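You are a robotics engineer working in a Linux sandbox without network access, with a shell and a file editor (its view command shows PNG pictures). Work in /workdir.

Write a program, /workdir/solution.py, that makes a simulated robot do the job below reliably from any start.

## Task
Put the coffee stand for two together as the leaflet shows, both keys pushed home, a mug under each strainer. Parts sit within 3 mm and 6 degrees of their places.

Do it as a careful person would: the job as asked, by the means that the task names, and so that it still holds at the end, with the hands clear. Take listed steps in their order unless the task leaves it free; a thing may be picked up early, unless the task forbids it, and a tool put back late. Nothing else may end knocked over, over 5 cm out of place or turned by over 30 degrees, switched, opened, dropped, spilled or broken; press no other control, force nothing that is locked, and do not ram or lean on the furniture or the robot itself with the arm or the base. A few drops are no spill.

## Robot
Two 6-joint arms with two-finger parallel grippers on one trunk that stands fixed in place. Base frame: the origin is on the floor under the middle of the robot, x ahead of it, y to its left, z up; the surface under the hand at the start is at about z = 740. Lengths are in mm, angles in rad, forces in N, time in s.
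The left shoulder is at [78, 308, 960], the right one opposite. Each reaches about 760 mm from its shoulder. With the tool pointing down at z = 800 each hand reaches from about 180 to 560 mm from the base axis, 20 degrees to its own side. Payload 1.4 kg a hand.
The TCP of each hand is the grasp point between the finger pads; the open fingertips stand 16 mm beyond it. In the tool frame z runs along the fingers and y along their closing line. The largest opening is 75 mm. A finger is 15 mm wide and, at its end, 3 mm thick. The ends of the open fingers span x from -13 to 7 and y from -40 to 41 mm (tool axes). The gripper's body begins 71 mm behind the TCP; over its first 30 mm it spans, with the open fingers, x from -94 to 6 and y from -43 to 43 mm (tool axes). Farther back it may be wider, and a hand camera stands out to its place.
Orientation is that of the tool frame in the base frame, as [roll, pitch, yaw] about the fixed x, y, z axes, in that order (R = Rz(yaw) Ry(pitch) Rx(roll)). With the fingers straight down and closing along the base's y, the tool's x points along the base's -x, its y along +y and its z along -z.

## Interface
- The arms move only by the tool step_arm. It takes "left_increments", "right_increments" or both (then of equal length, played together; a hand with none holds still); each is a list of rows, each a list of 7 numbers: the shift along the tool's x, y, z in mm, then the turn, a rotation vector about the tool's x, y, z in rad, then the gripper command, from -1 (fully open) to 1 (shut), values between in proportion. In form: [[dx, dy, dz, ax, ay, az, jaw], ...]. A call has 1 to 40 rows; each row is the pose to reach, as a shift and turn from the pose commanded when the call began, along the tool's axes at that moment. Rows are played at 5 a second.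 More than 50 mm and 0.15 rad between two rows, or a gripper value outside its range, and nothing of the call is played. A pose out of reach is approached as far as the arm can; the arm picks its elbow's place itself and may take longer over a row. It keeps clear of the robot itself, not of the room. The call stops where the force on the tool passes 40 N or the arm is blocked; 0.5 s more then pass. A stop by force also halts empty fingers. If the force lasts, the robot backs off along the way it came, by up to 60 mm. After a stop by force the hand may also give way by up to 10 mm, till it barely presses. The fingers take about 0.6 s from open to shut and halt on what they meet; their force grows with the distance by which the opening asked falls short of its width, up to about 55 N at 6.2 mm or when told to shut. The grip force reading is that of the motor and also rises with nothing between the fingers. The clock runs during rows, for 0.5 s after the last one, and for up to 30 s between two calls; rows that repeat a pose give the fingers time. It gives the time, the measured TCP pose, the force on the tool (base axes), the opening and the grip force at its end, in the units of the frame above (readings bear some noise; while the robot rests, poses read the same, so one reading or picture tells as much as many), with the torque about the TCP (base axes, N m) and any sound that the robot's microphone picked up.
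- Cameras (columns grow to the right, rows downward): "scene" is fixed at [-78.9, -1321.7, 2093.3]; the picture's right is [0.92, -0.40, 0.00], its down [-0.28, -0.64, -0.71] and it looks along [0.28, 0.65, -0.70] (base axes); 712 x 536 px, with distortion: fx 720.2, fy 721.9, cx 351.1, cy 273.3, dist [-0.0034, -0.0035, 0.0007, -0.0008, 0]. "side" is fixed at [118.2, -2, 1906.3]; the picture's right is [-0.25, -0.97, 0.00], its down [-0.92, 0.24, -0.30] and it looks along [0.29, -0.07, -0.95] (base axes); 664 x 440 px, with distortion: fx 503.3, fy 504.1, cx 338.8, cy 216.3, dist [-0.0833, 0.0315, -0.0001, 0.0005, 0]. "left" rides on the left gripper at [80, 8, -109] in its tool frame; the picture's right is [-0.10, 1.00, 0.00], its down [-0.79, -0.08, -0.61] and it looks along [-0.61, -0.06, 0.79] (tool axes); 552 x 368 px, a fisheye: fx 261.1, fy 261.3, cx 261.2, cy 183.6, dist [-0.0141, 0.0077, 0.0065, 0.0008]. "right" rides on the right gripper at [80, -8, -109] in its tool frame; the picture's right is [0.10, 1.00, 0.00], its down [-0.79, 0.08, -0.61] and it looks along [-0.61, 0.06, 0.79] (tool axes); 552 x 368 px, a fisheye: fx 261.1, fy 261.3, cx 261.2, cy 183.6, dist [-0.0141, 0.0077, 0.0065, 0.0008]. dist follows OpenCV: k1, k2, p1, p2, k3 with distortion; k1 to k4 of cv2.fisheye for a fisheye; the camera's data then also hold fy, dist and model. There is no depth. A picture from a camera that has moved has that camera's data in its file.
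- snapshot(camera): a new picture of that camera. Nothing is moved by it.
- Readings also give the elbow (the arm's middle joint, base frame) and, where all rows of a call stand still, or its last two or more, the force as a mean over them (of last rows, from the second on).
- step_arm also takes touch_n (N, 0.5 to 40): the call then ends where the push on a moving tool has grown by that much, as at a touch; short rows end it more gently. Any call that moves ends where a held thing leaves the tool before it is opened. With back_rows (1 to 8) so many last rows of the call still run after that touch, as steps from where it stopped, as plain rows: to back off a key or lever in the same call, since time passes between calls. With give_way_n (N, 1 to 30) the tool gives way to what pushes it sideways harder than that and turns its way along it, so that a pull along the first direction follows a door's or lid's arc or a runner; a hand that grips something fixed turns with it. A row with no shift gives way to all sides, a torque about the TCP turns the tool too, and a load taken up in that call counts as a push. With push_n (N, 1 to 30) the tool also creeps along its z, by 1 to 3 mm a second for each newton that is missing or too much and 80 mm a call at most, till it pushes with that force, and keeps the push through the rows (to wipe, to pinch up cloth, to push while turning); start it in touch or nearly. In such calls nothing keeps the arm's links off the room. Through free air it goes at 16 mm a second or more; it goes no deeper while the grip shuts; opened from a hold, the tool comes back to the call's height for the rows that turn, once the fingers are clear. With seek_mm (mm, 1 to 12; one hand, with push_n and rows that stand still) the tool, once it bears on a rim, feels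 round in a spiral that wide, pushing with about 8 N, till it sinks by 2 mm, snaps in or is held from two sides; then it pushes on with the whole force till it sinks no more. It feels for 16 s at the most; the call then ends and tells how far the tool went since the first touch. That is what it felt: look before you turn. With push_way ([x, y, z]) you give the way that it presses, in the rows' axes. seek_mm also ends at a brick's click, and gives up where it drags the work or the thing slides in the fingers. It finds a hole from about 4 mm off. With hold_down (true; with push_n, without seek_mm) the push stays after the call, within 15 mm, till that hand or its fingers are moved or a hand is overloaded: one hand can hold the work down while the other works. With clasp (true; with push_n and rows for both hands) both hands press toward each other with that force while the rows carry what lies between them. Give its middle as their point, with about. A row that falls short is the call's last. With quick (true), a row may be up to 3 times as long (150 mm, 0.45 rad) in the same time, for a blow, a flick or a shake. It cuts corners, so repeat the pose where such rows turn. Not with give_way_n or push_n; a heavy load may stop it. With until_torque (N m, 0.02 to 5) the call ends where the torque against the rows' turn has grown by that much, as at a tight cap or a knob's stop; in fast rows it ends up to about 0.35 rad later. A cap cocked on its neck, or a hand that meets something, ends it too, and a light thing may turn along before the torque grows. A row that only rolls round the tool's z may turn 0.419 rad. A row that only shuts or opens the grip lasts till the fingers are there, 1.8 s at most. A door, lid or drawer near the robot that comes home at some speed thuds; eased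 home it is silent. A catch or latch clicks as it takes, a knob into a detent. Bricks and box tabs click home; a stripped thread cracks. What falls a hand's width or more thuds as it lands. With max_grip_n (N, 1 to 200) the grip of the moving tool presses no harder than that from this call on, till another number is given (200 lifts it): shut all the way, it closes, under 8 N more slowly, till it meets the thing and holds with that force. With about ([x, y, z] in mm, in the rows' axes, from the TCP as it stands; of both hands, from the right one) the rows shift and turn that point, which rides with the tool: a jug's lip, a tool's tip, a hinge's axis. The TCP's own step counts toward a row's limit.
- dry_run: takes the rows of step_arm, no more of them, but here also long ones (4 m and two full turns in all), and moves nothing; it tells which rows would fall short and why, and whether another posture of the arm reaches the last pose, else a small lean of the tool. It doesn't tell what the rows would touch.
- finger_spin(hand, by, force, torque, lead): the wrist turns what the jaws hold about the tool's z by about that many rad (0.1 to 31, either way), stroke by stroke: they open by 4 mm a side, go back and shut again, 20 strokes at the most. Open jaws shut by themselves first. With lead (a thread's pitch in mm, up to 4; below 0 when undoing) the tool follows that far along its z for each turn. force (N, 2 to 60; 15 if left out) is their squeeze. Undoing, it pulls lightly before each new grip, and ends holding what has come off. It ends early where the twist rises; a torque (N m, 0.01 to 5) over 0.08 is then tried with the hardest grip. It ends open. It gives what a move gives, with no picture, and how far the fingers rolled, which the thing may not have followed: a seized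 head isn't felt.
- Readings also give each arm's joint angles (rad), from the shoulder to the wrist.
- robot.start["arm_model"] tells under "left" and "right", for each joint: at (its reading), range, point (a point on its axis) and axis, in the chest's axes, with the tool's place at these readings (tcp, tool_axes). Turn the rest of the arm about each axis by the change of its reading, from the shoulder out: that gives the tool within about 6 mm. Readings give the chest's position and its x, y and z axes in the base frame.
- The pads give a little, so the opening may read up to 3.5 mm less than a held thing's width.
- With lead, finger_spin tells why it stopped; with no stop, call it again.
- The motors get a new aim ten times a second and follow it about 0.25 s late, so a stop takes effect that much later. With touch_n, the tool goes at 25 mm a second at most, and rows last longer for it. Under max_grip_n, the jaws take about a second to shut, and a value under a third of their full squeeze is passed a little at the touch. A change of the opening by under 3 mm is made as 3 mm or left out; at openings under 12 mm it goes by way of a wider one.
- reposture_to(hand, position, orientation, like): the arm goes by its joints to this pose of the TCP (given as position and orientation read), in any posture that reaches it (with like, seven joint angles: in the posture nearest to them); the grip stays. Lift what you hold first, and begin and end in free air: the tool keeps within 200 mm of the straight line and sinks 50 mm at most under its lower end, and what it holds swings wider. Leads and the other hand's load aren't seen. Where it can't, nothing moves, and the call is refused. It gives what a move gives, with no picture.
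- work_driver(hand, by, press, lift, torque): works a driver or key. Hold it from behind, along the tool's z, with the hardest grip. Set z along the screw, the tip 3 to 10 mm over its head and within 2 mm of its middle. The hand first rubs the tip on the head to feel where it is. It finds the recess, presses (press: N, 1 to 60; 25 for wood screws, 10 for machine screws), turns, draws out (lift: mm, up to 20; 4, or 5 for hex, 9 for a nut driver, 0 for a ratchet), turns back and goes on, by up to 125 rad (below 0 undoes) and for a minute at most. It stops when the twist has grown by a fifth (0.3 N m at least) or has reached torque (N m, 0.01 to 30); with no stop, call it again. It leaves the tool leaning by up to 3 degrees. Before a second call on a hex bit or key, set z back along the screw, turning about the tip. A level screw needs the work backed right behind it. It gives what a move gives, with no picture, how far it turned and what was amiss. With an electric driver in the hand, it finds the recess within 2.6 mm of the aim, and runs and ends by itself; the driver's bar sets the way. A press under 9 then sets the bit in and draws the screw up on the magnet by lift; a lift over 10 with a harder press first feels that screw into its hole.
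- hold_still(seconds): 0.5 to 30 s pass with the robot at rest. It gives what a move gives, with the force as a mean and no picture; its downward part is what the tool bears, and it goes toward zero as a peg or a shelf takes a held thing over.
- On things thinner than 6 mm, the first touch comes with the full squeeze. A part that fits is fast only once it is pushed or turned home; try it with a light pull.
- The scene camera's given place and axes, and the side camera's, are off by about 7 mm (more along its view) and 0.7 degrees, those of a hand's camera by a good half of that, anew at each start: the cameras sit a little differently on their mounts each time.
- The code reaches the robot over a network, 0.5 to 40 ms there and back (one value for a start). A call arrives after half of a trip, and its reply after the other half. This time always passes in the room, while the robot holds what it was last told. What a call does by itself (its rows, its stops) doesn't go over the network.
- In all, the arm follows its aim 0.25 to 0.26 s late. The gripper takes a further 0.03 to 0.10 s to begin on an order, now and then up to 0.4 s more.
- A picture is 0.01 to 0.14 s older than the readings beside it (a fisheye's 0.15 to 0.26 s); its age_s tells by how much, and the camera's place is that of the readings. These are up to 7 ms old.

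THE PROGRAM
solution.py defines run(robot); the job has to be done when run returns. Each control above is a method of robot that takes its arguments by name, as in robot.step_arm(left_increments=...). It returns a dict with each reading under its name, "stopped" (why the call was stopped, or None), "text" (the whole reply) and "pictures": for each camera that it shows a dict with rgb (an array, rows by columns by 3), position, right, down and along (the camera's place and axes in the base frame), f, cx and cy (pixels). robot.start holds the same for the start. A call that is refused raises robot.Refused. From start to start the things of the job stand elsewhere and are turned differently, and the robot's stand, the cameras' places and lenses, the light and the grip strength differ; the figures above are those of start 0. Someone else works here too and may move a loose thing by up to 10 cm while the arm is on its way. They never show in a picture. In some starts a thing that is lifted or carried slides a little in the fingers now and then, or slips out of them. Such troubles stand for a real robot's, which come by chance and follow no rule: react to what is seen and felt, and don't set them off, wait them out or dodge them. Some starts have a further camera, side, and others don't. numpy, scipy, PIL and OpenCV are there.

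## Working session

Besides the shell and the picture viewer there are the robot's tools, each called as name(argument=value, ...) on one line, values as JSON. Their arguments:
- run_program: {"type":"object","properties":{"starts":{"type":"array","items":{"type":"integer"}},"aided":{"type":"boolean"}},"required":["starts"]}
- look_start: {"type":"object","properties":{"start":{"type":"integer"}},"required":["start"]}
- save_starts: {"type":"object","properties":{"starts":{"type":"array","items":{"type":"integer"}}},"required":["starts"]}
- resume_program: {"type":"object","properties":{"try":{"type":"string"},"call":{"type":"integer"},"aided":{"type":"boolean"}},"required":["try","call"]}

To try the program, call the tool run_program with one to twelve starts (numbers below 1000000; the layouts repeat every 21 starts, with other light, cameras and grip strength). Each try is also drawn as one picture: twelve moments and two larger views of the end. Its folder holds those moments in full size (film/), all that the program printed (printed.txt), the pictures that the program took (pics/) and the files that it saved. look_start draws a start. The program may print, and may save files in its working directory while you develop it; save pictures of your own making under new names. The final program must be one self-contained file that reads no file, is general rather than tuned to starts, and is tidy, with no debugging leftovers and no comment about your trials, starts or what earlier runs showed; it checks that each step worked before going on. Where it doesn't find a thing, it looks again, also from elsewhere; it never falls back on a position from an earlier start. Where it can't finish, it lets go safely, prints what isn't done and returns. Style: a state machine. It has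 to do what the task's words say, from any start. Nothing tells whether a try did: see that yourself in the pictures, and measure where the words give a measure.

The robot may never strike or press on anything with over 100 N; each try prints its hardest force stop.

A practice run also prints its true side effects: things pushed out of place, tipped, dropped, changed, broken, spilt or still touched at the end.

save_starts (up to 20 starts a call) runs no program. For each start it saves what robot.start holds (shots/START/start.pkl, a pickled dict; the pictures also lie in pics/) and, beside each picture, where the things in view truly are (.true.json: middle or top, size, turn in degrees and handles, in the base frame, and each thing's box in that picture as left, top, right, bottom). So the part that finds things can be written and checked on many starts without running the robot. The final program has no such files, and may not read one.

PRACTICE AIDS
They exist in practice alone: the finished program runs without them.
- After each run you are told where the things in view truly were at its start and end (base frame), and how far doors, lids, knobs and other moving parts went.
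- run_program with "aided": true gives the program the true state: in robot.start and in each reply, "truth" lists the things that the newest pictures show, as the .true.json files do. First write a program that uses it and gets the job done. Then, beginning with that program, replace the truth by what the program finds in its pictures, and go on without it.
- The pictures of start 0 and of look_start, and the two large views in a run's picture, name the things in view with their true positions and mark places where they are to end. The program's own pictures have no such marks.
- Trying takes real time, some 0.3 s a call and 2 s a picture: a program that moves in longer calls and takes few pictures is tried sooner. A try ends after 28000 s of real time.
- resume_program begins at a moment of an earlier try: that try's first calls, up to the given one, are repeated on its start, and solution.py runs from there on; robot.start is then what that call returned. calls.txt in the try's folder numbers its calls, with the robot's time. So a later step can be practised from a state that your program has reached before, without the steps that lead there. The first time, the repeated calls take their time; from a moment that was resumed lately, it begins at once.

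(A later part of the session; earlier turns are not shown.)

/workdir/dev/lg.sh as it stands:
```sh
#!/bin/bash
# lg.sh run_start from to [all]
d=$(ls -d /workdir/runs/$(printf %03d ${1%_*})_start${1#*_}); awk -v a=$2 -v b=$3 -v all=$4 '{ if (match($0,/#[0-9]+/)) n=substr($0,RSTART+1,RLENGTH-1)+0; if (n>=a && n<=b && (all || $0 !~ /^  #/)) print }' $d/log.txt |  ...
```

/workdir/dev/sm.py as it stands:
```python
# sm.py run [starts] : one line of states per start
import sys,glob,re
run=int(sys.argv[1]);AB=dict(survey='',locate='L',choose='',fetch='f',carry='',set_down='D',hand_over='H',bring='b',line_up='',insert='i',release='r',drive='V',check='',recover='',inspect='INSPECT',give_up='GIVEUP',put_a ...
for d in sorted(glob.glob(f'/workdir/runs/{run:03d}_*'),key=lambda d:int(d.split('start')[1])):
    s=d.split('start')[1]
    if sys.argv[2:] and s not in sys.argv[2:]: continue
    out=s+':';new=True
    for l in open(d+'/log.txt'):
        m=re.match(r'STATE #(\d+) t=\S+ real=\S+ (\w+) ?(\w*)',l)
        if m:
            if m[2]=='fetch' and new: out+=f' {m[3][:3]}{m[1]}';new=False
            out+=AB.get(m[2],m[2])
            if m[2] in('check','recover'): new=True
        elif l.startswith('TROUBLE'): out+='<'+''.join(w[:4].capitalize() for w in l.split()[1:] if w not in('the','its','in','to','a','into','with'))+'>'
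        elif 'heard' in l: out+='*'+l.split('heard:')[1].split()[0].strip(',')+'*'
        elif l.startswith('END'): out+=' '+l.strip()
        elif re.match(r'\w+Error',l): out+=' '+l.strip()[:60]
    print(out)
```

run_program(starts=[32,27,38,1,2,9,15,40,41,43,44,45], aided=true)

```text
start 32: the program ran to its end; ended at 1459 s after 1081 calls; force stops 0; side effects: none; picture: runs/022_start32/film.png
truly, at the start (base frame, mm): stand post middle [553.0, -103.0, 749.0], turned 138.0 degrees; wooden key middle [760.0, -332.0, 750.0], turned -50.0 degrees; drip dish middle [343.0, -150.0, 748.0], turned 43.0 degrees; blue enamel mug middle [336.0, -661.0, 771.0], turned 52.0 degrees; strainer cone middle [80.0, -573.0, 812.0], turned -45.0 degrees; stand post middle [652.0, -69.0, 749.0], turned 127.0 degrees; wooden key middle [492.0, 124.0, 750.0], turned -50.0 degrees; drip dish middle [202.0, -174.0, 748.0], turned -32.0 degrees; blue enamel mug middle [202.0, -487.0, 771.0], turned -161.0 degrees; strainer cone middle [148.0, -641.0, 812.0], turned -45.0 degrees; top board middle [512.0, -420.0, 759.0], turned -139.0 degrees; painted crest middle [750.0, -71.0, 776.0], turned -45.0 degrees; stand base middle [421.0, -279.0, 756.0], turned -135.0 degrees
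truly, at the end (base frame, mm): stand post middle [509.0, -191.0, 870.0], turned 45.0 degrees; wooden key middle [331.0, -368.0, 972.0], turned 45.0 degrees; drip dish middle [461.0, -240.0, 776.0], turned -106.0 degrees; blue enamel mug middle [453.0, -232.0, 803.0], turned 136.0 degrees; strainer cone middle [80.0, -573.0, 812.0], turned -45.0 degrees; stand post middle [332.0, -367.0, 870.0], turned 45.0 degrees; wooden key middle [646.0, -138.0, 749.0], turned -178.0 degrees; drip dish middle [381.0, -319.0, 776.0], turned -109.0 degrees; blue enamel mug middle [373.0, -311.0, 803.0], turned 135.0 degrees; strainer cone middle [148.0, -641.0, 812.0], turned -45.0 degrees; top board middle [420.0, -279.0, 955.0], turned -135.0 degrees; painted crest middle [750.0, -71.0, 776.0], turned -45.0 degrees; stand base middle [421.0, -279.0, 756.0], turned -135.0 degrees
Trouble: the key isn't in its seat
Not found: 
Not done: key, crest, strainer, strainer

start 27: the program ran to its end; ended at 1636 s after 1389 calls; force stops 0; side effects: none; picture: runs/022_start27/film.png
truly, at the start (base frame, mm): stand post middle [295.0, 674.0, 749.0], turned -138.0 degrees; wooden key middle [102.0, 855.0, 750.0], turned 10.0 degrees; drip dish middle [303.0, 286.0, 748.0], turned 50.0 degrees; blue enamel mug middle [495.0, 169.0, 771.0], turned 39.0 degrees; strainer cone middle [680.0, 115.0, 812.0], turned 45.0 degrees; stand post middle [184.0, 697.0, 749.0], turned -140.0 degrees; wooden key middle [210.0, 383.0, 750.0], turned 158.0 degrees; drip dish middle [596.0, 325.0, 748.0], turned -85.0 degrees; blue enamel mug middle [722.0, 394.0, 771.0], turned 91.0 degrees; strainer cone middle [747.0, 183.0, 812.0], turned 45.0 degrees; top board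 middle [495.0, 566.0, 759.0], turned -45.0 degrees; painted crest middle [177.0, 785.0, 776.0], turned 45.0 degrees; stand base middle [385.0, 456.0, 756.0], turned -45.0 degrees
truly, at the end (base frame, mm): stand post middle [297.0, 545.0, 870.0], turned -45.0 degrees; wooden key middle [475.0, 367.0, 972.0], turned 134.0 degrees; drip dish middle [345.0, 497.0, 776.0], turned 151.0 degrees; blue enamel mug middle [338.0, 488.0, 803.0], turned -134.0 degrees; strainer cone middle [320.0, 491.0, 937.0], turned -78.0 degrees; stand post middle [474.0, 368.0, 870.0], turned -45.0 degrees; wooden key middle [297.0, 545.0, 972.0], turned -45.0 degrees; drip dish middle [424.0, 418.0, 776.0], turned -82.0 degrees; blue enamel mug middle [415.0, 408.0, 803.0], turned -133.0 degrees; strainer cone middle [409.0, 400.0, 937.0], turned -45.0 degrees; top board middle [386.0, 456.0, 955.0], turned -45.0 degrees; painted crest middle [415.0, 486.0, 982.0], turned -43.0 degrees; stand base middle [385.0, 456.0, 756.0], turned -45.0 degrees
Trouble: the dish has left the fingers
Trouble: the post has left the fingers

start 38: the program ran to its end; ended at 1911 s after 1451 calls; force stops 1, the hardest at 40 N; side effects: duo key1 is still touched; picture: runs/022_start38/film.png
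truly, at the start (base frame, mm): stand post middle [498.0, -34.0, 749.0], turned 178.0 degrees; wooden key middle [328.0, -104.0, 750.0], turned -171.0 degrees; drip dish middle [428.0, -815.0, 748.0], turned 35.0 degrees; blue enamel mug middle [357.0, -534.0, 771.0], turned 165.0 degrees; strainer cone middle [412.0, -699.0, 812.0], turned 0.0 degrees; stand post middle [470.0, 50.0, 749.0], turned 175.0 degrees; wooden key middle [649.0, 114.0, 750.0], turned 10.0 degrees; drip dish middle [531.0, -553.0, 748.0], turned 26.0 degrees; blue enamel mug middle [236.0, -263.0, 771.0], turned 146.0 degrees; strainer cone middle [508.0, -699.0, 812.0], turned 0.0 degrees; top board middle [591.0, -246.0, 759.0], turned -90.0 degrees; painted crest middle [530.0, 130.0, 776.0], turned 0.0 degrees
truly, at the end (base frame, mm): stand post middle [445.0, -375.0, 870.0], turned -90.0 degrees; wooden key middle [444.0, -124.0, 972.0], turned -90.0 degrees; drip dish middle [445.0, -307.0, 776.0], turned -172.0 degrees; blue enamel mug middle [435.0, -193.0, 803.0], turned 180.0 degrees; strainer cone middle [412.0, -699.0, 812.0], turned 0.0 degrees; stand post middle [445.0, -125.0, 870.0], turned -90.0 degrees; wooden key middle [195.0, 470.0, 994.0], turned -126.0 degrees; drip dish middle [446.0, -195.0, 776.0], turned 30.0 degrees; blue enamel mug middle [434.0, -307.0, 803.0], turned 179.0 degrees; strainer cone middle [508.0, -699.0, 812.0], turned 0.0 degrees; top board middle [445.0, -250.0, 955.0], turned -90.0 degrees; painted crest middle [530.0, 130.0, 776.0], turned 0.0 degrees; stand base middle [445.0, -250.0, 756.0], turned -90.0 degrees
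Trouble: the dish doesn't go into its seat
Trouble: the left hand isn't lined up with its work
Trouble: the post isn't where it was
Trouble: the key isn't in its seat
Trouble: the key isn't in its seat
Trouble: no way on with the key
Trouble: the key meets something on its way down
Trouble: no way on with the key
Trouble: no way on with the key
Trouble: no way on with the key
Trouble: the left arm was stopped
Not done: key, crest, strainer, strainer

start 1: the program ran to its end; ended at 1820 s after 1389 calls; force stops 0; side effects: none; picture: runs/022_start1/film.png
truly, at the start (base frame, mm): stand post middle [519.0, 263.0, 749.0], turned -179.0 degrees; wooden key middle [488.0, 538.0, 750.0], turned 64.0 degrees; drip dish middle [325.0, -220.0, 748.0], turned 137.0 degrees; blue enamel mug middle [644.0, -220.0, 771.0], turned -149.0 degrees; strainer cone middle [412.0, -399.0, 812.0], turned 0.0 degrees; stand post middle [542.0, 349.0, 749.0], turned -172.0 degrees; wooden key middle [283.0, 318.0, 750.0], turned -36.0 degrees; drip dish middle [484.0, -170.0, 748.0], turned -81.0 degrees; blue enamel mug middle [516.0, -258.0, 771.0], turned 4.0 degrees; strainer cone middle [508.0, -399.0, 812.0], turned 0.0 degrees; top board middle [623.0, 55.0, 759.0], turned 93.0 degrees; painted crest middle [530.0, 430.0, 776.0], turned 0.0 degrees
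truly, at the end (base frame, mm): stand post middle [445.0, -75.0, 870.0], turned 89.0 degrees; wooden key middle [445.0, -75.0, 972.0], turned 89.0 degrees; drip dish middle [444.0, -5.0, 776.0], turned -165.0 degrees; blue enamel mug middle [434.0, 107.0, 803.0], turned -180.0 degrees; strainer cone middle [422.0, -4.0, 937.0], turned -90.0 degrees; stand post middle [445.0, 175.0, 870.0], turned -90.0 degrees; wooden key middle [445.0, 176.0, 972.0], turned -90.0 degrees; drip dish middle [445.0, 108.0, 776.0], turned -35.0 degrees; blue enamel mug middle [433.0, -5.0, 803.0], turned 180.0 degrees; strainer cone middle [389.0, -383.0, 812.0], turned -67.0 degrees; top board middle [445.0, 50.0, 955.0], turned -90.0 degrees; painted crest middle [488.0, 51.0, 982.0], turned -89.0 degrees
Trouble: the left arm was stopped
Trouble: the left arm was stopped
Trouble: the post has left the fingers
Trouble: the strainer has left the fingers
Not found: strainer
Not done: strainer

start 2: the program ran to its end; ended at 1563 s after 1306 calls; force stops 0; side effects: none; picture: runs/022_start2/film.png
truly, at the start (base frame, mm): stand post middle [436.0, 216.0, 749.0], turned -178.0 degrees; wooden key middle [454.0, 353.0, 750.0], turned -141.0 degrees; drip dish middle [325.0, -103.0, 748.0], turned 62.0 degrees; blue enamel mug middle [333.0, -265.0, 771.0], turned -178.0 degrees; strainer cone middle [462.0, -449.0, 812.0], turned 0.0 degrees; stand post middle [613.0, 305.0, 749.0], turned 173.0 degrees; wooden key middle [562.0, 443.0, 750.0], turned 16.0 degrees; drip dish middle [534.0, -300.0, 748.0], turned -22.0 degrees; blue enamel mug middle [324.0, -392.0, 771.0], turned -151.0 degrees; strainer cone middle [558.0, -449.0, 812.0], turned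 0.0 degrees; top board middle [650.0, 0.0, 759.0], turned -90.0 degrees; painted crest middle [580.0, 380.0, 776.0], turned 0.0 degrees; stand base middle [495.0, 0.0, 756.0], turned -90.0 degrees
truly, at the end (base frame, mm): stand post middle [495.0, 125.0, 870.0], turned -90.0 degrees; wooden key middle [495.0, 125.0, 972.0], turned -90.0 degrees; drip dish middle [495.0, -56.0, 776.0], turned 93.0 degrees; blue enamel mug middle [484.0, 54.0, 803.0], turned 178.0 degrees; strainer cone middle [472.0, -55.0, 937.0], turned -90.0 degrees; stand post middle [495.0, -125.0, 870.0], turned 90.0 degrees; wooden key middle [495.0, -125.0, 972.0], turned 90.0 degrees; drip dish middle [496.0, 56.0, 776.0], turned 28.0 degrees; blue enamel mug middle [485.0, -55.0, 803.0], turned -179.0 degrees; strainer cone middle [472.0, 55.0, 937.0], turned -90.0 degrees; top board middle [496.0, 0.0, 955.0], turned -90.0 degrees; painted crest middle [538.0, 0.0, 982.0], turned -90.0 degrees
Trouble: the mug isn't where it was

start 9: the program ran to its end; ended at 472 s after 299 calls; force stops 0; side effects: none; picture: runs/022_start9/film.png
truly, at the start (base frame, mm): stand post middle [437.0, 268.0, 749.0], turned 179.0 degrees; wooden key middle [296.0, 336.0, 750.0], turned 120.0 degrees; drip dish middle [296.0, 34.0, 748.0], turned -34.0 degrees; blue enamel mug middle [662.0, -270.0, 771.0], turned 51.0 degrees; strainer cone middle [412.0, -399.0, 812.0], turned 0.0 degrees; stand post middle [469.0, 360.0, 749.0], turned -179.0 degrees; wooden key middle [390.0, 437.0, 750.0], turned 83.0 degrees; drip dish middle [228.0, -172.0, 748.0], turned -104.0 degrees; blue enamel mug middle [544.0, -229.0, 771.0], turned -83.0 degrees; strainer cone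 middle [508.0, -399.0, 812.0], turned 0.0 degrees; top board middle [616.0, 58.0, 759.0], turned 78.0 degrees; painted crest middle [530.0, 430.0, 776.0], turned 0.0 degrees; stand base middle [445.0, 50.0, 756.0], turned -90.0 degrees
truly, at the end (base frame, mm): stand post middle [437.0, 268.0, 749.0], turned 179.0 degrees; wooden key middle [296.0, 336.0, 750.0], turned 120.0 degrees; drip dish middle [445.0, 106.0, 776.0], turned -16.0 degrees; blue enamel mug middle [727.0, -305.0, 762.0], turned 5.0 degrees; strainer cone middle [412.0, -399.0, 812.0], turned 0.0 degrees; stand post middle [469.0, 360.0, 749.0], turned -179.0 degrees; wooden key middle [390.0, 437.0, 750.0], turned 83.0 degrees; drip dish middle [446.0, -6.0, 776.0], turned -30.0 degrees; blue enamel mug middle [435.0, -6.0, 803.0], turned 180.0 degrees; strainer cone middle [508.0, -399.0, 812.0], turned 0.0 degrees; top board middle [616.0, 58.0, 759.0], turned 78.0 degrees; painted crest middle [530.0, 430.0, 776.0], turned 0.0 degrees
Trouble: the mug has left the fingers
Trouble: no way to bring a mug to its place
Trouble: no way to bring a mug to its place
Trouble: no way to bring a mug to its place
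Not done: mug, post, post, board, key, key, crest, strainer, strainer

start 15: the program ran to its end; ended at 474 s after 239 calls; force stops 0; side effects: none; picture: runs/022_start15/film.png
truly, at the start (base frame, mm): stand post middle [580.0, 207.0, 749.0], turned -177.0 degrees; wooden key middle [325.0, 353.0, 750.0], turned 71.0 degrees; drip dish middle [282.0, -399.0, 748.0], turned 3.0 degrees; blue enamel mug middle [451.0, -246.0, 771.0], turned 92.0 degrees; strainer cone middle [462.0, -449.0, 812.0], turned 0.0 degrees; stand post middle [589.0, 299.0, 749.0], turned -175.0 degrees; wooden key middle [211.0, 175.0, 750.0], turned -159.0 degrees; drip dish middle [566.0, -274.0, 748.0], turned 174.0 degrees; blue enamel mug middle [332.0, -219.0, 771.0], turned -46.0 degrees; strainer cone middle [558.0, -449.0, 812.0], turned 0.0 degrees; top board middle [650.0, 0.0, 759.0], turned -90.0 degrees; painted crest middle [580.0, 380.0, 776.0], turned 0.0 degrees; stand base middle [495.0, 0.0, 756.0], turned -90.0 degrees
truly, at the end (base frame, mm): stand post middle [529.0, 232.0, 749.0], turned -178.0 degrees; wooden key middle [325.0, 353.0, 750.0], turned 71.0 degrees; drip dish middle [282.0, -399.0, 748.0], turned 3.0 degrees; blue enamel mug middle [451.0, -246.0, 771.0], turned 92.0 degrees; strainer cone middle [462.0, -449.0, 812.0], turned 0.0 degrees; stand post middle [589.0, 299.0, 749.0], turned -175.0 degrees; wooden key middle [211.0, 175.0, 750.0], turned -159.0 degrees; drip dish middle [566.0, -274.0, 748.0], turned 174.0 degrees; blue enamel mug middle [332.0, -219.0, 771.0], turned -46.0 degrees; strainer cone middle [558.0, -449.0, 812.0], turned 0.0 degrees; top board middle [650.0, 0.0, 759.0], turned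 -90.0 degrees; painted crest middle [580.0, 380.0, 776.0], turned 0.0 degrees
Not found: key
Not done: dish, dish, mug, mug, post, post, board, key, key, crest, strainer, strainer

start 40: the program ran to its end; ended at 1738 s after 1488 calls; force stops 0; side effects: none; picture: runs/022_start40/film.png
truly, at the start (base frame, mm): stand post middle [508.0, 206.0, 749.0], turned -178.0 degrees; wooden key middle [317.0, 249.0, 750.0], turned 17.0 degrees; drip dish middle [653.0, -430.0, 748.0], turned -137.0 degrees; blue enamel mug middle [358.0, -231.0, 771.0], turned -131.0 degrees; strainer cone middle [412.0, -449.0, 812.0], turned 0.0 degrees; stand post middle [555.0, 323.0, 749.0], turned -178.0 degrees; wooden key middle [355.0, 392.0, 750.0], turned 163.0 degrees; drip dish middle [678.0, -230.0, 748.0], turned 119.0 degrees; blue enamel mug middle [484.0, -223.0, 771.0], turned 17.0 degrees; strainer cone middle [508.0, -449.0, 812.0], turned 0.0 degrees; top board middle [600.0, 0.0, 759.0], turned -90.0 degrees; painted crest middle [530.0, 380.0, 776.0], turned 0.0 degrees; stand base middle [445.0, 0.0, 756.0], turned -90.0 degrees
truly, at the end (base frame, mm): stand post middle [445.0, -125.0, 870.0], turned 90.0 degrees; wooden key middle [446.0, 125.0, 972.0], turned -90.0 degrees; drip dish middle [446.0, 56.0, 776.0], turned -28.0 degrees; blue enamel mug middle [434.0, -56.0, 803.0], turned -180.0 degrees; strainer cone middle [421.0, -57.0, 937.0], turned -90.0 degrees; stand post middle [445.0, 125.0, 870.0], turned -90.0 degrees; wooden key middle [445.0, -127.0, 972.0], turned 90.0 degrees; drip dish middle [445.0, -56.0, 776.0], turned -25.0 degrees; blue enamel mug middle [433.0, 56.0, 803.0], turned -179.0 degrees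; strainer cone middle [422.0, 55.0, 937.0], turned -91.0 degrees; top board middle [446.0, -1.0, 955.0], turned -90.0 degrees; painted crest middle [488.0, 0.0, 982.0], turned -92.0 degrees
Trouble: the dish has left the fingers
Trouble: the post has left the fingers

start 41: the program ran to its end; ended at 1609 s after 1331 calls; force stops 0; side effects: none; picture: runs/022_start41/film.png
truly, at the start (base frame, mm): stand post middle [551.0, 112.0, 749.0], turned -174.0 degrees; wooden key middle [588.0, 367.0, 750.0], turned -119.0 degrees; drip dish middle [233.0, -425.0, 748.0], turned 8.0 degrees; blue enamel mug middle [360.0, -368.0, 771.0], turned -70.0 degrees; strainer cone middle [462.0, -549.0, 812.0], turned 0.0 degrees; stand post middle [568.0, 211.0, 749.0], turned 175.0 degrees; wooden key middle [414.0, 235.0, 750.0], turned 78.0 degrees; drip dish middle [342.0, -215.0, 748.0], turned 26.0 degrees; blue enamel mug middle [636.0, -311.0, 771.0], turned -14.0 degrees; strainer cone middle [558.0, -549.0, 812.0], turned 0.0 degrees; top board middle [650.0, -100.0, 759.0], turned -90.0 degrees; painted crest middle [580.0, 280.0, 776.0], turned 0.0 degrees; stand base middle [495.0, -100.0, 756.0], turned -90.0 degrees
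truly, at the end (base frame, mm): stand post middle [495.0, -225.0, 870.0], turned -90.0 degrees; wooden key middle [494.0, -225.0, 972.0], turned 89.0 degrees; drip dish middle [493.0, -156.0, 776.0], turned 50.0 degrees; blue enamel mug middle [485.0, -44.0, 803.0], turned 180.0 degrees; strainer cone middle [472.0, -155.0, 937.0], turned -90.0 degrees; stand post middle [495.0, 25.0, 870.0], turned -90.0 degrees; wooden key middle [495.0, 25.0, 972.0], turned -90.0 degrees; drip dish middle [496.0, -45.0, 776.0], turned -108.0 degrees; blue enamel mug middle [484.0, -156.0, 803.0], turned 179.0 degrees; strainer cone middle [472.0, -44.0, 937.0], turned -90.0 degrees; top board middle [496.0, -100.0, 955.0], turned -90.0 degrees; painted crest middle [538.0, -100.0, 982.0], turned -89.0 degrees
Trouble: the mug has left the fingers
Trouble: the key isn't where it was

start 43: the program ran to its end; ended at 1790 s after 1485 calls; force stops 0; side effects: none; picture: runs/022_start43/film.png
truly, at the start (base frame, mm): stand post middle [520.0, 262.0, 749.0], turned -179.0 degrees; wooden key middle [488.0, 537.0, 750.0], turned 64.0 degrees; drip dish middle [325.0, -220.0, 748.0], turned 137.0 degrees; blue enamel mug middle [644.0, -220.0, 771.0], turned -150.0 degrees; strainer cone middle [412.0, -399.0, 812.0], turned 0.0 degrees; stand post middle [542.0, 348.0, 749.0], turned -172.0 degrees; wooden key middle [283.0, 318.0, 750.0], turned -36.0 degrees; drip dish middle [484.0, -170.0, 748.0], turned -81.0 degrees; blue enamel mug middle [516.0, -258.0, 771.0], turned 4.0 degrees; strainer cone middle [508.0, -399.0, 812.0], turned 0.0 degrees; top board middle [623.0, 55.0, 759.0], turned 93.0 degrees; painted crest middle [530.0,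 430.0, 776.0], turned 0.0 degrees; stand base middle [445.0, 50.0, 756.0], turned -90.0 degrees
truly, at the end (base frame, mm): stand post middle [445.0, -75.0, 870.0], turned 89.0 degrees; wooden key middle [445.0, -76.0, 972.0], turned 90.0 degrees; drip dish middle [446.0, -7.0, 776.0], turned 17.0 degrees; blue enamel mug middle [433.0, 106.0, 803.0], turned -180.0 degrees; strainer cone middle [421.0, 105.0, 937.0], turned -90.0 degrees; stand post middle [445.0, 175.0, 870.0], turned -90.0 degrees; wooden key middle [445.0, 175.0, 972.0], turned -90.0 degrees; drip dish middle [447.0, 107.0, 776.0], turned -35.0 degrees; blue enamel mug middle [435.0, -7.0, 803.0], turned 180.0 degrees; strainer cone middle [420.0, -5.0, 937.0], turned -90.0 degrees; top board middle [445.0, 50.0, 955.0], turned -90.0 degrees; painted crest middle [487.0, 51.0, 982.0], turned -90.0 degrees
Trouble: the mug sits badly
Trouble: the post has left the fingers
Trouble: the post isn't where it was
Trouble: the board has left the fingers

start 44: the program ran to its end; ended at 1103 s after 797 calls; force stops 0; side effects: none; picture: runs/022_start44/film.png
truly, at the start (base frame, mm): stand post middle [436.0, 216.0, 749.0], turned -178.0 degrees; wooden key middle [454.0, 353.0, 750.0], turned -141.0 degrees; drip dish middle [325.0, -103.0, 748.0], turned 62.0 degrees; blue enamel mug middle [333.0, -265.0, 771.0], turned -178.0 degrees; strainer cone middle [462.0, -449.0, 812.0], turned 0.0 degrees; stand post middle [613.0, 305.0, 749.0], turned 173.0 degrees; wooden key middle [562.0, 443.0, 750.0], turned 16.0 degrees; drip dish middle [534.0, -300.0, 748.0], turned -22.0 degrees; blue enamel mug middle [324.0, -392.0, 771.0], turned -151.0 degrees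; strainer cone middle [558.0, -449.0, 812.0], turned 0.0 degrees; top board middle [650.0, 0.0, 759.0], turned -90.0 degrees; painted crest middle [580.0, 380.0, 776.0], turned 0.0 degrees; stand base middle [495.0, 0.0, 756.0], turned -90.0 degrees
truly, at the end (base frame, mm): stand post middle [495.0, 125.0, 870.0], turned -90.0 degrees; wooden key middle [406.0, 403.0, 750.0], turned -154.0 degrees; drip dish middle [494.0, -55.0, 776.0], turned -145.0 degrees; blue enamel mug middle [485.0, -57.0, 803.0], turned 180.0 degrees; strainer cone middle [462.0, -449.0, 812.0], turned 0.0 degrees; stand post middle [495.0, -125.0, 870.0], turned 90.0 degrees; wooden key middle [562.0, 443.0, 750.0], turned 16.0 degrees; drip dish middle [496.0, 56.0, 776.0], turned 28.0 degrees; blue enamel mug middle [484.0, 57.0, 803.0], turned -179.0 degrees; strainer cone middle [558.0, -449.0, 812.0], turned 0.0 degrees; top board middle [495.0, 0.0, 955.0], turned -90.0 degrees; painted crest middle [580.0, 380.0, 776.0], turned 0.0 degrees
Trouble: the key has left the fingers
Not found: 
Not done: key, key, crest, strainer, strainer

start 45: the program ran to its end; ended at 1888 s after 1627 calls; force stops 0; side effects: none; picture: runs/022_start45/film.png
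truly, at the start (base frame, mm): stand post middle [557.0, 112.0, 749.0], turned 177.0 degrees; wooden key middle [385.0, 314.0, 750.0], turned 119.0 degrees; drip dish middle [701.0, -475.0, 748.0], turned -107.0 degrees; blue enamel mug middle [318.0, -225.0, 771.0], turned 85.0 degrees; strainer cone middle [462.0, -549.0, 812.0], turned 0.0 degrees; stand post middle [554.0, 192.0, 749.0], turned -178.0 degrees; wooden key middle [559.0, 373.0, 750.0], turned 67.0 degrees; drip dish middle [555.0, -390.0, 748.0], turned -44.0 degrees; blue enamel mug middle [701.0, -319.0, 771.0], turned 160.0 degrees; strainer cone middle [558.0, -549.0, 812.0], turned 0.0 degrees; top board middle [650.0, -100.0, 759.0], turned -90.0 degrees; painted crest middle [580.0, 280.0, 776.0], turned 0.0 degrees
truly, at the end (base frame, mm): stand post middle [495.0, -225.0, 870.0], turned -90.0 degrees; wooden key middle [496.0, 27.0, 972.0], turned -91.0 degrees; drip dish middle [496.0, -45.0, 776.0], turned -90.0 degrees; blue enamel mug middle [483.0, -45.0, 803.0], turned 180.0 degrees; strainer cone middle [471.0, -156.0, 937.0], turned -90.0 degrees; stand post middle [495.0, 25.0, 870.0], turned -90.0 degrees; wooden key middle [495.0, -225.0, 972.0], turned 90.0 degrees; drip dish middle [495.0, -157.0, 776.0], turned -14.0 degrees; blue enamel mug middle [485.0, -155.0, 803.0], turned -180.0 degrees; strainer cone middle [471.0, -42.0, 937.0], turned -89.0 degrees; top board middle [496.0, -100.0, 955.0], turned -90.0 degrees; painted crest middle [538.0, -100.0, 982.0], turned -89.0 degrees
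Trouble: the mug has left the fingers
Trouble: the post has left the fingers
Trouble: the crest has left the fingers
```

```bash
cd /workdir && python3 dev/sm.py 22
```

```text
1:L dis38fbir dis95fbir mug152fbir mug220fbir pos292fDf<LeftArmWasStop>L pos349f<LeftArmWasStop>L pos361fbir pos435fD<PostHasLeftFing>L pos465fbir boa540fHbir key649fDfbirV key780fDfbirVINSPECTreopenreopenreopen cre969fbir str1030fDfbiir str1194fD<StraHasLeftFing>LGIVEUP END real=2060
2:L dis37fbir dis93fbir mug146f<MugIsn'WherItWas>L mug158fbir mug226fbir boa297fDfbiir pos448fDfbir boa573fbir key653fbirV key746fDfbirVINSPECTreopenreopenreopen cre921fbir str991fDfbiir str1147fDfbirINSPECTreopenreopen END real=1810
9:L dis41fbir dis101fbir mug156fbir mug232fb<MugHasLeftFing>L<NoWayBrinMugPlac>L<NoWayBrinMugPlac>L<NoWayBrinMugPlac>GIVEUP END real=679
15:LLGIVEUP END real=536
27:L dis40fbir dis94fb<DishHasLeftFing>L dis120fbir mug175fbir mug249fbir pos329fbiiir pos464fDfb<PostHasLeftFing>L pos546fDfbir boa665fbir key735fbirV key824fDfbirVINSPECTreopenreopenreopen cre979fbir str1046fDfbiir str1207fDfbiirINSPECTreopenreopen END real=1908
32:L dis46fbir dis100fbir mug158fbir mug224fbir key289fDfDfbiir pos478fHbiir boa610fbir key689fbirV key777fDfbir*thud*<KeyIsn'Seat>LGIVEUP END real=1682
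38:L dis42fbir dis100fbiiiiii<DishDoesGoSeat>H<LeftHandIsn'LineUpWork>D dis311fbir mug369fbir mug436fbir pos504fbir pos580f<PostIsn'WherItWas>L pos594fHbir boa699fbir key772fbirV key864fDfbiir*thud*<KeyIsn'Seat>L key1115fHDfbiir*thud*<KeyIsn'Seat>L key1350fH<NoWayOnKey>D<KeyMeetSomeOnWayDown><NoWayOnKey><NoWayOnKey><NoWayOnKey>GIVEUP END real=2201
40:L dis35fDfbir dis145fDfb<DishHasLeftFing>L dis225fbir mug280fbir mug355fbir pos418fDfb<PostHasLeftFing>L pos503fbir pos579fDfbir boa700fbir key777fbirV key867fDfbirVINSPECTreopenreopenreopen cre1049fbir str1116fDfbir str1256fDfbiiirINSPECTreopenreopen END real=2014
41:L dis43fbir dis104fbir mug162fb<MugHasLeftFing>L mug192fbir mug257fbir pos327fDfbir pos439fDfbir boa572fbir key650f<KeyIsn'WherItWas>L key664fbirV key762fDfbirVINSPECTreopenreopenreopen cre944fHbir str1042fDfbir str1172fDfbirINSPECTreopenreopen END real=1845
43:L dis34fbir dis87fbir mug146fbir<MugSitsBadl>L mug244fbir mug314fbir pos389fDfb<PostHasLeftFing>L pos478fbir pos550f<PostIsn'WherItWas>L pos562fbir boa640fH<BoarHasLeftFing>L boa672fHbir key780fDfbirV key925fDfbirVINSPECTreopenreopenreopen cre1102fbir str1175fDfbir str1320fDfbirINSPECTreopenreopen END real=2013
44:L dis35fbir dis91fbir mug158fbir mug227fbir boa298fDfbir pos415fDfbir boa536fbir key608fb<KeyHasLeftFing>LGIVEUP END real=1265
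45:L dis34fbir dis94fbir mug164fb<MugHasLeftFing>L mug191fbiiir mug313fbiir boa419fDfD*thud*<PostHasLeftFing>L pos497fbir pos576fHbir boa682fbir key757fbirV key851fDfHHHHbirVINSPECTreopenreopenreopen cre1146fH*thud*<CresHasLeftFing>L cre1178fHbir str1272fDfbir str1408fDfbiirINSPECTreopenreopenVreopen END real=2191
```

```bash
cd /workdir && for f in h_arm m_machine c_belief; do diff src_bak7/$f.py src/$f.py; done | cut -c1-170; grep -c "left the tool" runs/020_*/log.txt | tr '\n' ' '; ls -d runs/0[12]* | wc -l
```

```text
35c35
<             except (Trouble, self.robot.Refused) as trouble:
---
>             except Exception as trouble:  # whatever it is, the robot isn't left with a part in its hand
164c164,165
<             if self.move and (self.move.ending == "seat" or not self.transfers or part.status == "loose"):
---
>             cautious = part.status == "loose" or not self.transfers and part.name != "dish"
>             if self.move and (self.move.ending == "seat" or cautious):
225c226,227
<         limb, part = self.world.limbs[hand], self.part
---
>         """Shuts a hand on the part, which settles into the nearest grasp that suits the width that the fingers read."""
>         limb, part, grasps = self.world.limbs[hand], self.part, self.part.kind.candidates
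228c230,232
<         if not -5 < limb.gap - grasp.widths < 7 or limb.gap < 1:
---
>         (distance, angle), excess = apart(grasps.tools, grasp.tools), limb.gap - grasps.widths
>         misses = np.where((excess > -5) & (excess < 7 + 0.3 * angle), distance + angle / 3 + np.abs(excess + 1), np.inf)
>         if limb.gap < 1 or misses.min() > 38:
232c236,237
<         self.world.hold(limb, part, grasp)
---
>         self.world.hold(limb, part, replace(grasps[misses.argmin()], exits=grasp.exits))
>         self.world.loosen(part, misses.min() / 25)
270c275,276
<         part.dropped = False
---
>         if goal[Z, :3] @ part.kind.rests[0][Z, :3] > 0.9:
>             part.dropped = False
353c359
<         self.part.hints = [self.part.pose]
---
>         self.part.hints, self.part.searches = [self.part.pose], 0
567c573
<             except (Trouble, self.robot.Refused) as trouble:
---
>             except Exception as trouble:
runs/020_start22/log.txt:0 runs/020_start23/log.txt:0 runs/020_start24/log.txt:0 runs/020_start26/log.txt:0 runs/020_start27/log.txt:0 runs/020_start30/log.txt:0 runs/020_start31/log.txt:0 runs/020_start32/log.txt:0 runs/020_start35/log.txt:0 runs/020_start36/log.txt:0 runs/020_start38/log.txt:0 runs/020_start39/log.txt:0 103
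```

```bash
cd /workdir && for s in 1 9 27 43 45; do echo "== $s"; grep -B7 "TROUBLE.*left the fingers" runs/022_start$s/log.txt | grep -v "^LOOK\|^--" | sed -E 's/ +/ /g; s/\[ /[/g' | cut -c1-175; done
```

```text
== 1
 post held in base [-283. -18. 31.3 -63.8 -72.6 -63.8] sd [1.18 0.69 0.79 0.33 0.38 0.8 ] off grasp [0.7 -0.1 0.4 -0. 0.5 0. ]
 TRUTH [-298. 97. 32.] yaw -29.0 tilt 90 est-truth [-0. 1.1 -0.6] base [445.0, 50.0] -90.0
PLAN post 0.9s left w50 tcp[12.4 0.1 108.7] z[-1. -0. 0.08] > stop [440.2 249.5 749. ] cost 6.3
STATE #455 t=579 real=784 set_down post
 #456 584.0 l n12 d[178.7 -13.9 -71.8] p[351.6 326.2 831.3] F[3. 0.4 -1.4] g49.3 59.6 
 #457 587.5 l n11 d[-73.6 -14.4 26.7] p[412.9 358. 795.7] F[-0.1 -0.1 -0.6] g0.0 42.5 
!! stopped in row 11 (left hand): the held thing left the tool; the commanded pose is now the measured one | left joints allow a turn about the tool's z of: [3.665, -0.524] st
TROUBLE the post has left the fingers
 #1226 1445.7 r n1 d[-2.1 5.3 8.6] p[342.9 -390.3 923.3] F[0.2 0.3 1.3] g12.8 60.1 
 #1227 1446.5 r n1 d[-1.9 5.7 8.8] p[342.6 -390.4 912.9] F[1.9 -0.7 0.6] g12.8 60.0 
 #1228 1447.2 r n1 d[-2.3 5.8 8.8] p[344. -390.1 902.1] F[-1.2 0.1 0.8] g12.8 60.2 
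 #1229 1447.9 r n1 d[-1.4 5.8 8.7] p[343.5 -390.8 892.2] F[4.9 0.9 0.3] g12.8 60.0 
 #1230 1448.6 r n1 d[-2. 6.3 8.7] p[343.3 -390.2 881.2] F[1.1 0.7 -0.4] g14.2 0.0 
 #1231 1449.3 r n1 d[-2.1 5.7 8.6] p[343.8 -389.8 873.6] F[-1.1 0.3 2.6] g0.0 45.9 
!! stopped in row 1 (right hand): the held thing left the tool; the commanded pose is now the measured one | right joints allow a turn about the tool's z of: [2.269, -1.92] st
TROUBLE the strainer has left the fingers
== 9
 mug held in base [330.1 211. 26.1 0.2 -1.1 140.9] sd [1.11 1.48 0.76 0.69 0.56 0.73] off grasp [-0.4 1.3 0.7 -0.4 0.7 -0.5]
 TRUTH [319. 216. 57.] yaw 142.0 tilt 1 est-truth [2.8 1.2 0.4] base [445.0, 50.0] -90.0
PLAN mug 0.1s right w4 tcp[-25.2 4.2 59.3] z[0.01 -0.63 -0.77] > seat [439.9 106.2 772.7] cost 2.6
STATE #252 t=346 real=514 bring mug
 #253 348.9 r n12 d[41.8 196.6 -210. ] p[651.4 -196.1 869.9] F[0.3 0. 0.2] g0.0 44.5 
!! stopped in row 6 (right hand): the held thing left the tool; the commanded pose is now the measured one | right joints allow a turn about the tool's z of: [1.745, -2.269] s
TROUBLE the mug has left the fingers
== 27
 dish held in base [242. 56.4 22. -0.4 -0.2 -163.8] sd [1.13 0.79 1.06 0.79 0.75 1.8 ] off grasp [-0.4 0.1 0.8 0.4 0.1 0.7]
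 TRUTH [241.8 56.6 30. ] yaw -40.0 tilt 0 est-truth [0.2 -0.2 0. ] base [385.0, 456.0] -45.0
PLAN dish 0.1s left w70 tcp[4.2 2.4 24.2] z[-0.3 -0.16 -0.94] > seat [429.2 412.5 768. ] cost 1.8
STATE #111 t=165 real=273 bring dish
 #112 167.9 l n13 d[159.4 74.3 -87.9] p[526.2 336.6 846.8] F[0.6 -0.1 -0.2] g0.0 43.9 
!! stopped in row 5 (left hand): the held thing left the tool; the commanded pose is now the measured one | left joints allow a turn about the tool's z of: [2.094, -2.094] sto
TROUBLE the dish has left the fingers
 post held in base [201.6 39.6 29.2 92.9 -50. 92.3] sd [1.02 0.87 0.92 0.3 0.32 0.7 ] off grasp [0.9 -0.3 -1.3 0.1 0.3 0.1]
 TRUTH [265.2 -58.7 29. ] yaw -133.0 tilt 90 est-truth [-0. 0. 0.] base [385.0, 456.0] -45.0
PLAN post 0.0s left w50 tcp[10.3 -0.3 122.2] z[-0.82 -0. -0.57] > seat [300.8 541. 753.2] cost 2.0
STATE #537 t=652 real=855 bring post
 #538 656.0 l n15 d[-438.6 25.6 -111.5] p[612.3 312.4 884.8] F[-0.2 0.7 0.1] g0.0 38.6 
!! stopped in row 6 (left hand): the held thing left the tool; the commanded pose is now the measured one | left joints allow a turn about the tool's z of: [0.873, -0.524] sto
TROUBLE the post has left the fingers
== 43
 post held in base [77.4 -233.6 28.9 -110.2 -28.1 -112.7] sd [2.38 0.71 1.06 0.36 0.78 0.85] off grasp [-0.9 0.1 -1.3 0.1 0.8 -0.1]
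 TRUTH [181. -176. 32.] yaw -12.0 tilt 90 est-truth [-0.6 -2.1 -0.6] base [445.0, 50.0] -90.0
PLAN post 0.0s right w50 tcp[12. -0.1 119.7] z[-0.81 0. -0.59] > seat [439. -74.1 752.9] cost 1.0
STATE #460 t=587 real=782 bring post
 #461 590.5 r n15 d[35.4 61.9 -81.6] p[300.8 -118.3 828. ] F[-0.7 0. 0.5] g0.0 40.2 
!! stopped in row 9 (right hand): the held thing left the tool; the commanded pose is now the measured one | right joints allow a turn about the tool's z of: [1.396, -2.793] s
TROUBLE the post has left the fingers
 board held in base [-8.7 176.5 30.6 -1.9 -1.3 -177.3] sd [0.48 0.49 0.9 0.45 0.44 0.35] off grasp [4.6 0.1 -3.5 0.5 0.8 0.7]
 TRUTH [-9. 176. 38.] yaw -177.0 tilt 1 est-truth [0.4 0.6 -0.4] base [445.0, 50.0] -90.0
PLAN board 0.3s left w18 tcp[51.3 46.1 15.4] z[-0.19 -0.01 -0.98] > hand [384.4 -3.2 995.6] cost 8.6
STATE #660 t=828 real=1033 hand_over board
DROP board at row 5 of 12 [639.6 -2.6 996.2]
 #661 832.9 l n15 d[148.9 -3.7 -303.6] p[545.8 25.2 1133.5] F[2.9 -1.2 0.9] g0.0 46.1 
 #662 833.7 l n1 d[0. 0. 0.] p[545.8 25.1 1133.5] F[3.2 -1.1 0.7] g0.0 45.9 
TROUBLE the board has left the fingers
== 45
 mug held in base [136.3 -179.1 24.2 -1.8 -0. 175.3] sd [1.42 0.76 0.7 0.66 0.6 0.65] off grasp [0.4 -0.3 1. 0.1 1.6 -0.6]
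 TRUTH [125. -177. 53.] yaw 175.0 tilt 0 est-truth [0.1 -1.3 2.3] base [495.0, -100.0] -90.0
PLAN mug 0.2s left w56 tcp[0.7 0.3 36. ] z[-0.69 0. -0.73] > seat [495.2 -47.8 772.6] cost 0.8
STATE #182 t=243 real=377 bring mug
DROP mug at row 3 of 18 [322.7 -258.1 811.9]
 #183 248.6 l n21 d[128.8 156. -177.2] p[494.2 -50.1 850. ] F[1.1 -2. -1. ] g0.0 40.0 
 #184 249.3 l n1 d[0. 0. 0.] p[494.2 -50.1 850. ] F[0.7 -1. 0.1] g0.0 40.0 
TROUBLE the mug has left the fingers
 post held in base [-289. -58.4 30.3 -67.6 -70.3 -67.8] sd [1.16 0.72 2.07 0.32 0.49 0.8 ] off grasp [0. -0.1 -2.2 -0.2 0.3 -0.3]
 TRUTH [-293. 59. 32.] yaw -4.0 tilt 90 est-truth [-0.3 -0.5 -1.5] base [495.0, -100.0] -90.0
PLAN post 1.7s left w50 tcp[14.7 0.1 107.9] z[-0.99 -0. 0.17] > stop [334.2 237.9 749. ] cost 5.8
STATE #484 t=567 real=802 set_down post
 #485 571.9 l n12 d[110. -36.8 -95.7] p[480.3 184. 903. ] F[-0.4 0.1 0. ] g0.0 44.0 
!! stopped in row 6 (left hand): the held thing left the tool; the commanded pose is now the measured one | left joints allow a turn about the tool's z of: [2.269, -1.92] hear
TROUBLE the post has left the fingers
 TRUTH [-380. 86. 66.] yaw 89.0 tilt 1 est-truth [0.1 -0.2 0.3] base [495.0, -100.0] -90.0
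PLAN crest 0.2s left w8 tcp[20.9 0. 47.9] z[-0.64 0. -0.76] > hand [308.4 -124.1 972.5] cost 11.3
STATE #1168 t=1358 real=1603 hand_over crest
DROP crest at row 6 of 12 [588.8 129. 989.6]
 #1169 1362.0 l n15 d[-139.5 -218.6 -263.3] p[487.7 53.8 1111.3] F[0.8 -0.8 1.4] g0.0 42.7 
!! None | left joints allow a turn about the tool's z of: [1.745, -2.269] heard: thud
 #1170 1362.7 l n1 d[0. 0. 0.] p[487.7 53.9 1111.3] F[0.6 0.3 0.4] g0.0 42.5 
TROUBLE the crest has left the fingers
```

```bash
cd /workdir && grep -n "STATE" runs/022_start32/log.txt | awk '$2>="#777"' | sed -n '/#777/,$p' | head -14 | cut -c1-80; W=210 dev/lg.sh 22_32 846 925 all | grep -v '^!! None | [a-z]* joints allow[^h]*$' | tail -75
```

```text
1105:STATE #777 t=930 real=1183 fetch key
1129:STATE #796 t=950 real=1197 carry key
1135:STATE #798 t=951 real=1199 set_down key
1170:STATE #826 t=978 real=1225 fetch key
1194:STATE #845 t=1003 real=1243 carry key
1200:STATE #847 t=1004 real=1245 bring key
1216:STATE #857 t=1018 real=1262 line_up key
1231:STATE #867 t=1026 real=1278 insert key
1261:STATE #892 t=1044 real=1310 release key
1271:STATE #900 t=1055 real=1326 check key
1298:STATE #916 t=1085 real=1351 recover key
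1299:STATE #916 t=1085 real=1351 choose key
1304:STATE #918 t=1089 real=1355 locate key
 #875 1032.6 r n1 d[3.1 0.9 -1.6] p[549.9 -159.4 983.] F[4.6 2. 8.] g16.9 60.1 
 #876 1033.3 r n1 d[1.7 1.4 -1.] p[548.3 -158.4 982.3] F[3.8 0.3 8.5] g16.9 60.2 
 #877 1034.0 r n1 d[1.7 0.6 -1.3] p[547.7 -159. 982.1] F[2.7 1.3 7.6] g16.9 59.9 
 #878 1034.8 r n1 d[1.6 0.6 -1.3] p[546.9 -158.7 982.7] F[8.1 2.8 8.2] g16.9 60.7 
 #879 1035.6 r n1 d[1.8 0.2 -1.1] p[546.5 -159.4 982.1] F[2.8 1.1 6.2] g16.9 60.0 
 #880 1036.3 r n1 d[1.7 0.3 -1.4] p[546. -160.3 982.1] F[2.8 1.7 6.2] g16.9 60.4 
 #881 1037.0 r n1 d[1.7 0.5 -1.3] p[544.6 -160.7 981.8] F[-1.9 0.4 3.9] g16.9 60.0 
 #882 1037.7 r n1 d[1.7 0.1 -1.5] p[541.9 -161.4 981.9] F[-5.1 -0.9 3.6] g16.9 60.4 
 #883 1038.4 r n1 d[3.1 -0.6 -2.] p[541.1 -162.1 982.1] F[-3.1 0.2 4.6] g16.9 59.9 
 #884 1039.1 r n1 d[3.2 -0.5 -1.9] p[538.4 -163.9 982.8] F[9. 3.8 7.5] g16.9 60.1 
 #885 1039.8 r n1 d[3.3 -0.1 -1.3] p[535.7 -164.9 982.7] F[5.9 3.5 7.4] g16.9 60.2 
 #886 1040.5 r n1 d[3.3 -0.3 -1.4] p[533.8 -166.8 982.4] F[3.8 3.1 8.2] g16.9 60.4 
 #887 1041.2 r n1 d[3.3 -0.1 -1.4] p[531.5 -168.7 983.2] F[4.9 3.1 6.2] g16.9 60.5 
 #888 1042.0 r n1 d[3.4 -0.1 -1.3] p[528.1 -170.9 982.6] F[-6.1 0.6 0.5] g16.9 59.8 
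 #889 1042.9 r n2 d[0. 0. 0.] p[527.6 -171.3 982.8] F[0.2 0.7 4.7] g16.9 60.1 
 #890 1043.7 r n1 d[0. 0. 0.] p[527.6 -171.4 982.8] F[-0.3 1.5 4.2] g16.9 60.4 
LOOK #891 right 2.2s boa:0.39/347 pos:0.27/93 key:0.45/46 bas:0.31/37 cre:0.46/23 | 
 key held in base [-134.8 -2.3 224.5 -0.3 -0.5 0.] sd [1.39 0.79 1.12 0.93 1.42 0.7] off grasp [-4.3 0.1 5.8 -0.3 4.5 -0.3]
 TRUTH [-140.7 -2.1 233.] yaw 1.0 tilt 6 est-truth [5.8 -0.1 1.5] base [421.0, -279.0] -135.0
LOOK #892 left 1.8s pos:0.21/132 bas:0.70/75 boa:0.45/70 lea:0.65/46 key:0.33/27 dis:0.78/19 | 
 key held in base [-134.8 -2.3 224.6 -0.3 -0.5 0.] sd [1.38 0.79 1.11 0.93 1.42 0.7] off grasp [-4.3 0.1 5.9 -0.3 4.5 -0.3]
 TRUTH [-140.7 -2.1 233.] yaw 1.0 tilt 6 est-truth [5.8 -0.1 1.6] base [421.0, -279.0] -135.0
STATE #892 t=1044 real=1310 release key
 #893 1048.2 r n12 d[0. 0. 0.] p[517. -177.6 981.2] F[-2.3 0.1 4.2] g23.2 0.1 
 #894 1049.5 r n3 d[0. 0. 0.] p[514.3 -176.2 981.9] F[-2.2 1. 4.3] g36.1 0.0 {'max_grip_n': 200} 
!! None | right joints allow a turn about the tool's z of: [2.618, -1.396] heard: thud
 #895 1050.2 r n1 d[-0.2 -0.1 -5.7] p[512. -177.3 981.8] F[-7. 0.6 1.3] g36.1 0.1 
 #896 1050.9 r n1 d[-2. -0.8 -9.3] p[506.8 -181.2 982.4] F[-4.6 0.3 0.1] g36.1 0.0 
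 #897 1051.7 r n1 d[-6.1 -1.6 -11.7] p[506.8 -181.6 984.6] F[-10.4 -1.5 -6.9] g36.1 0.0 
 #898 1052.7 r n2 d[-5.9 -1.5 -14.2] p[507.2 -185.8 1001.7] F[11. 3. 4.8] g36.1 0.2 
 #899 1053.6 r n2 d[-16. -9.8 -15.4] p[525.4 -186.5 1023.] F[-8.6 -1.8 -4.5] g36.1 0.0 
 #900 1054.7 r n3 d[-30.1 -16.7 -11.8] p[558.3 -181.9 1047.4] F[4. 1.1 0.9] g36.1 0.1 
STATE #900 t=1055 real=1326 check key
 #901 1055.5 r n1 d[0. 0. 0.] p[557.3 -181.9 1043.5] F[-4. 0.8 -2.9] g36.1 0.1 
LOOK #902 right 1.7s boa:0.83/135 key:0.24/67 pos:0.68/52 cre:0.82/43 | 
 key fitted in base [-134.8 -2.3 224.6 -0.3 -0.5 0.] sd [4.02 1.54 1.5 2. 2. 2.]
 TRUTH [126.6 -0.7 232.] yaw -180.0 tilt 0 est-truth [-261.5 -1.5 2.6] base [421.0, -279.0] -135.0
 #903 1058.6 l n11 d[-225. 35.1 -308.6] p[537.4 310. 997.3] F[6.9 2.2 -0.5] g75.0 0.1 
 #904 1061.2 l n10 d[-11.4 228.1 -301.9] p[207.4 496. 1019.4] F[1. 1.3 -0.4] g75.0 0.0 
 #905 1065.8 r n20 d[43.1 46.5 -12.6] p[483.5 -184.9 1027.6] F[3.2 1.9 2.1] g36.1 0.1 
 #906 1067.1 r n3 d[0. 0. 0.] p[483.8 -185.4 1027.] F[1.6 -0.3 0.7] g75.0 0.0 {'max_grip_n': 200} 
!! None | right joints allow a turn about the tool's z of: [0.698, -3.316]
 #907 1067.8 r n1 d[0. 0. 0.] p[483.8 -185.4 1026.9] F[1.6 0.7 0.1] g75.0 0.1 
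LOOK #908 right 1.8s boa:0.75/600 mug:0.80/123 key:0.16/62 pos:0.74/78 lea:0.66/57 mug:0.77/44 bas:0.65/33 pos:0.82/19 key:0.67/15 dis:0.69/11 | 
 key fitted in base [-134.8 -2.3 224.6 -0.3 -0.5 0.] sd [4.14 1.84 1.53 2.02 2.02 2.83]
 TRUTH [126.6 -0.7 232.] yaw -180.0 tilt 0 est-truth [-261.5 -1.5 2.6] base [421.0, -279.0] -135.0
 #909 1072.4 r n15 d[7.7 -6. -14.6] p[468.1 -178.7 1027.3] F[4.5 2.8 3.2] g75.0 0.0 
 #910 1075.9 r n15 d[-28. 25.8 17.1] p[493. -146. 1026.4] F[-3.9 -2.3 -2.8] g75.0 0.1 
 #911 1076.6 r n1 d[0. 0. 0.] p[493. -146.1 1026.5] F[-2.3 -0.9 -0.4] g75.0 0.1 
LOOK #912 right 1.5s boa:0.74/412 mug:0.69/96 key:0.29/55 bas:0.85/51 cre:0.80/43 pos:0.66/37 dis:0.67/36 dis:0.75/15 | 
 key fitted in base [-134.8 -2.3 224.6 -0.3 -0.5 0.] sd [4.26 2.09 1.56 2.04 2.04 3.46]
 TRUTH [126.6 -0.7 232.] yaw -180.0 tilt 0 est-truth [-261.5 -1.5 2.6] base [421.0, -279.0] -135.0
 #913 1080.7 r n15 d[21.5 32.9 -17.] p[466.9 -177.4 1026.2] F[-2.1 -2. -1.7] g75.0 0.1 
 #914 1084.2 r n15 d[-6. -10.5 10.2] p[480.4 -184.5 1028.8] F[1.2 0.2 2.2] g75.0 0.0 
 #915 1085.0 r n1 d[0. 0. 0.] p[480.5 -184.9 1028.8] F[-0.6 0.7 0.8] g75.0 0.2 
LOOK #916 right 2.6s boa:0.74/603 mug:0.85/115 key:0.20/54 pos:0.75/74 lea:0.68/56 mug:0.79/46 bas:0.67/32 pos:0.72/23 key:0.76/16 dis:0.79/14 | 
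 key fitted in base [-134.8 -2.3 224.6 -0.3 -0.5 0.] sd [4.37 2.32 1.59 2.07 2.07 4.]
 TRUTH [126.6 -0.7 232.] yaw -180.0 tilt 0 est-truth [-261.5 -1.5 2.6] base [421.0, -279.0] -135.0
TROUBLE the key isn't in its seat
STATE #916 t=1085 real=1351 recover key
STATE #916 t=1085 real=1351 choose key
 #917 1088.7 r n13 d[-213. -326. -147.4] p[204.1 -496.9 1023.3] F[0. 1.6 -2.] g75.0 0.0 
LOOK #918 side 2.1s boa:0.73/214 lea:0.83/161 bas:0.81/56 mug:0.87/17 mug:0.83/17 cre:0.85/16 pos:0.75/13 str:0.85/11 | key:missing>loose
 key loose in base [-859.3 -267.6 19.8 -110.9 -141.8 -0.] sd [3.44 2.99 3.46 3.17 3.11 4.7]
 TRUTH [-258.8 59.4 9.] yaw -43.0 tilt 90 est-truth [-600.5 -327. 0.8] base [421.0, -279.0] -135.0
STATE #918 t=1089 real=1355 locate key
 #919 1093.1 l n13 d[-207. -177.8 157.4] p[490.2 608.9 950.6] F[-8.3 -4.5 -1.9] g75.0 0.1 
 #920 1096.0 l n12 d[-163.6 -143. 225.2] p[743.1 490.3 808.5] F[-12.6 -2.7 4.4] g75.0 0.0 
 #921 1096.7 l n1 d[0. 0. 0.] p[743.7 490.7 810.2] F[-2.4 -1. 0.2] g75.0 0.1 
LOOK #922 left 1.6s | 
 key loose in base [-859.3 -267.6 19.8 -110.9 -141.8 -0.] sd [3.44 2.99 3.46 3.17 3.11 4.7]
 TRUTH [-258.8 59.4 9.] yaw -43.0 tilt 90 est-truth [-600.5 -327. 0.8] base [421.0, -279.0] -135.0
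 #923 1101.4 l n17 d[166.2 129.5 -118.4] p[697.7 656.2 966.7] F[12. 6. -1.1] g75.0 0.0 
 #924 1105.4 l n17 d[146. -153.8 -16.1] p[737. 530.7 814.4] F[-11.5 -5.7 3.3] g75.0 0.1 
 #925 1106.2 l n1 d[0. 0. 0.] p[737.1 529.7 814.4] F[-2.6 -0.7 1.2] g75.0 0.0 
```

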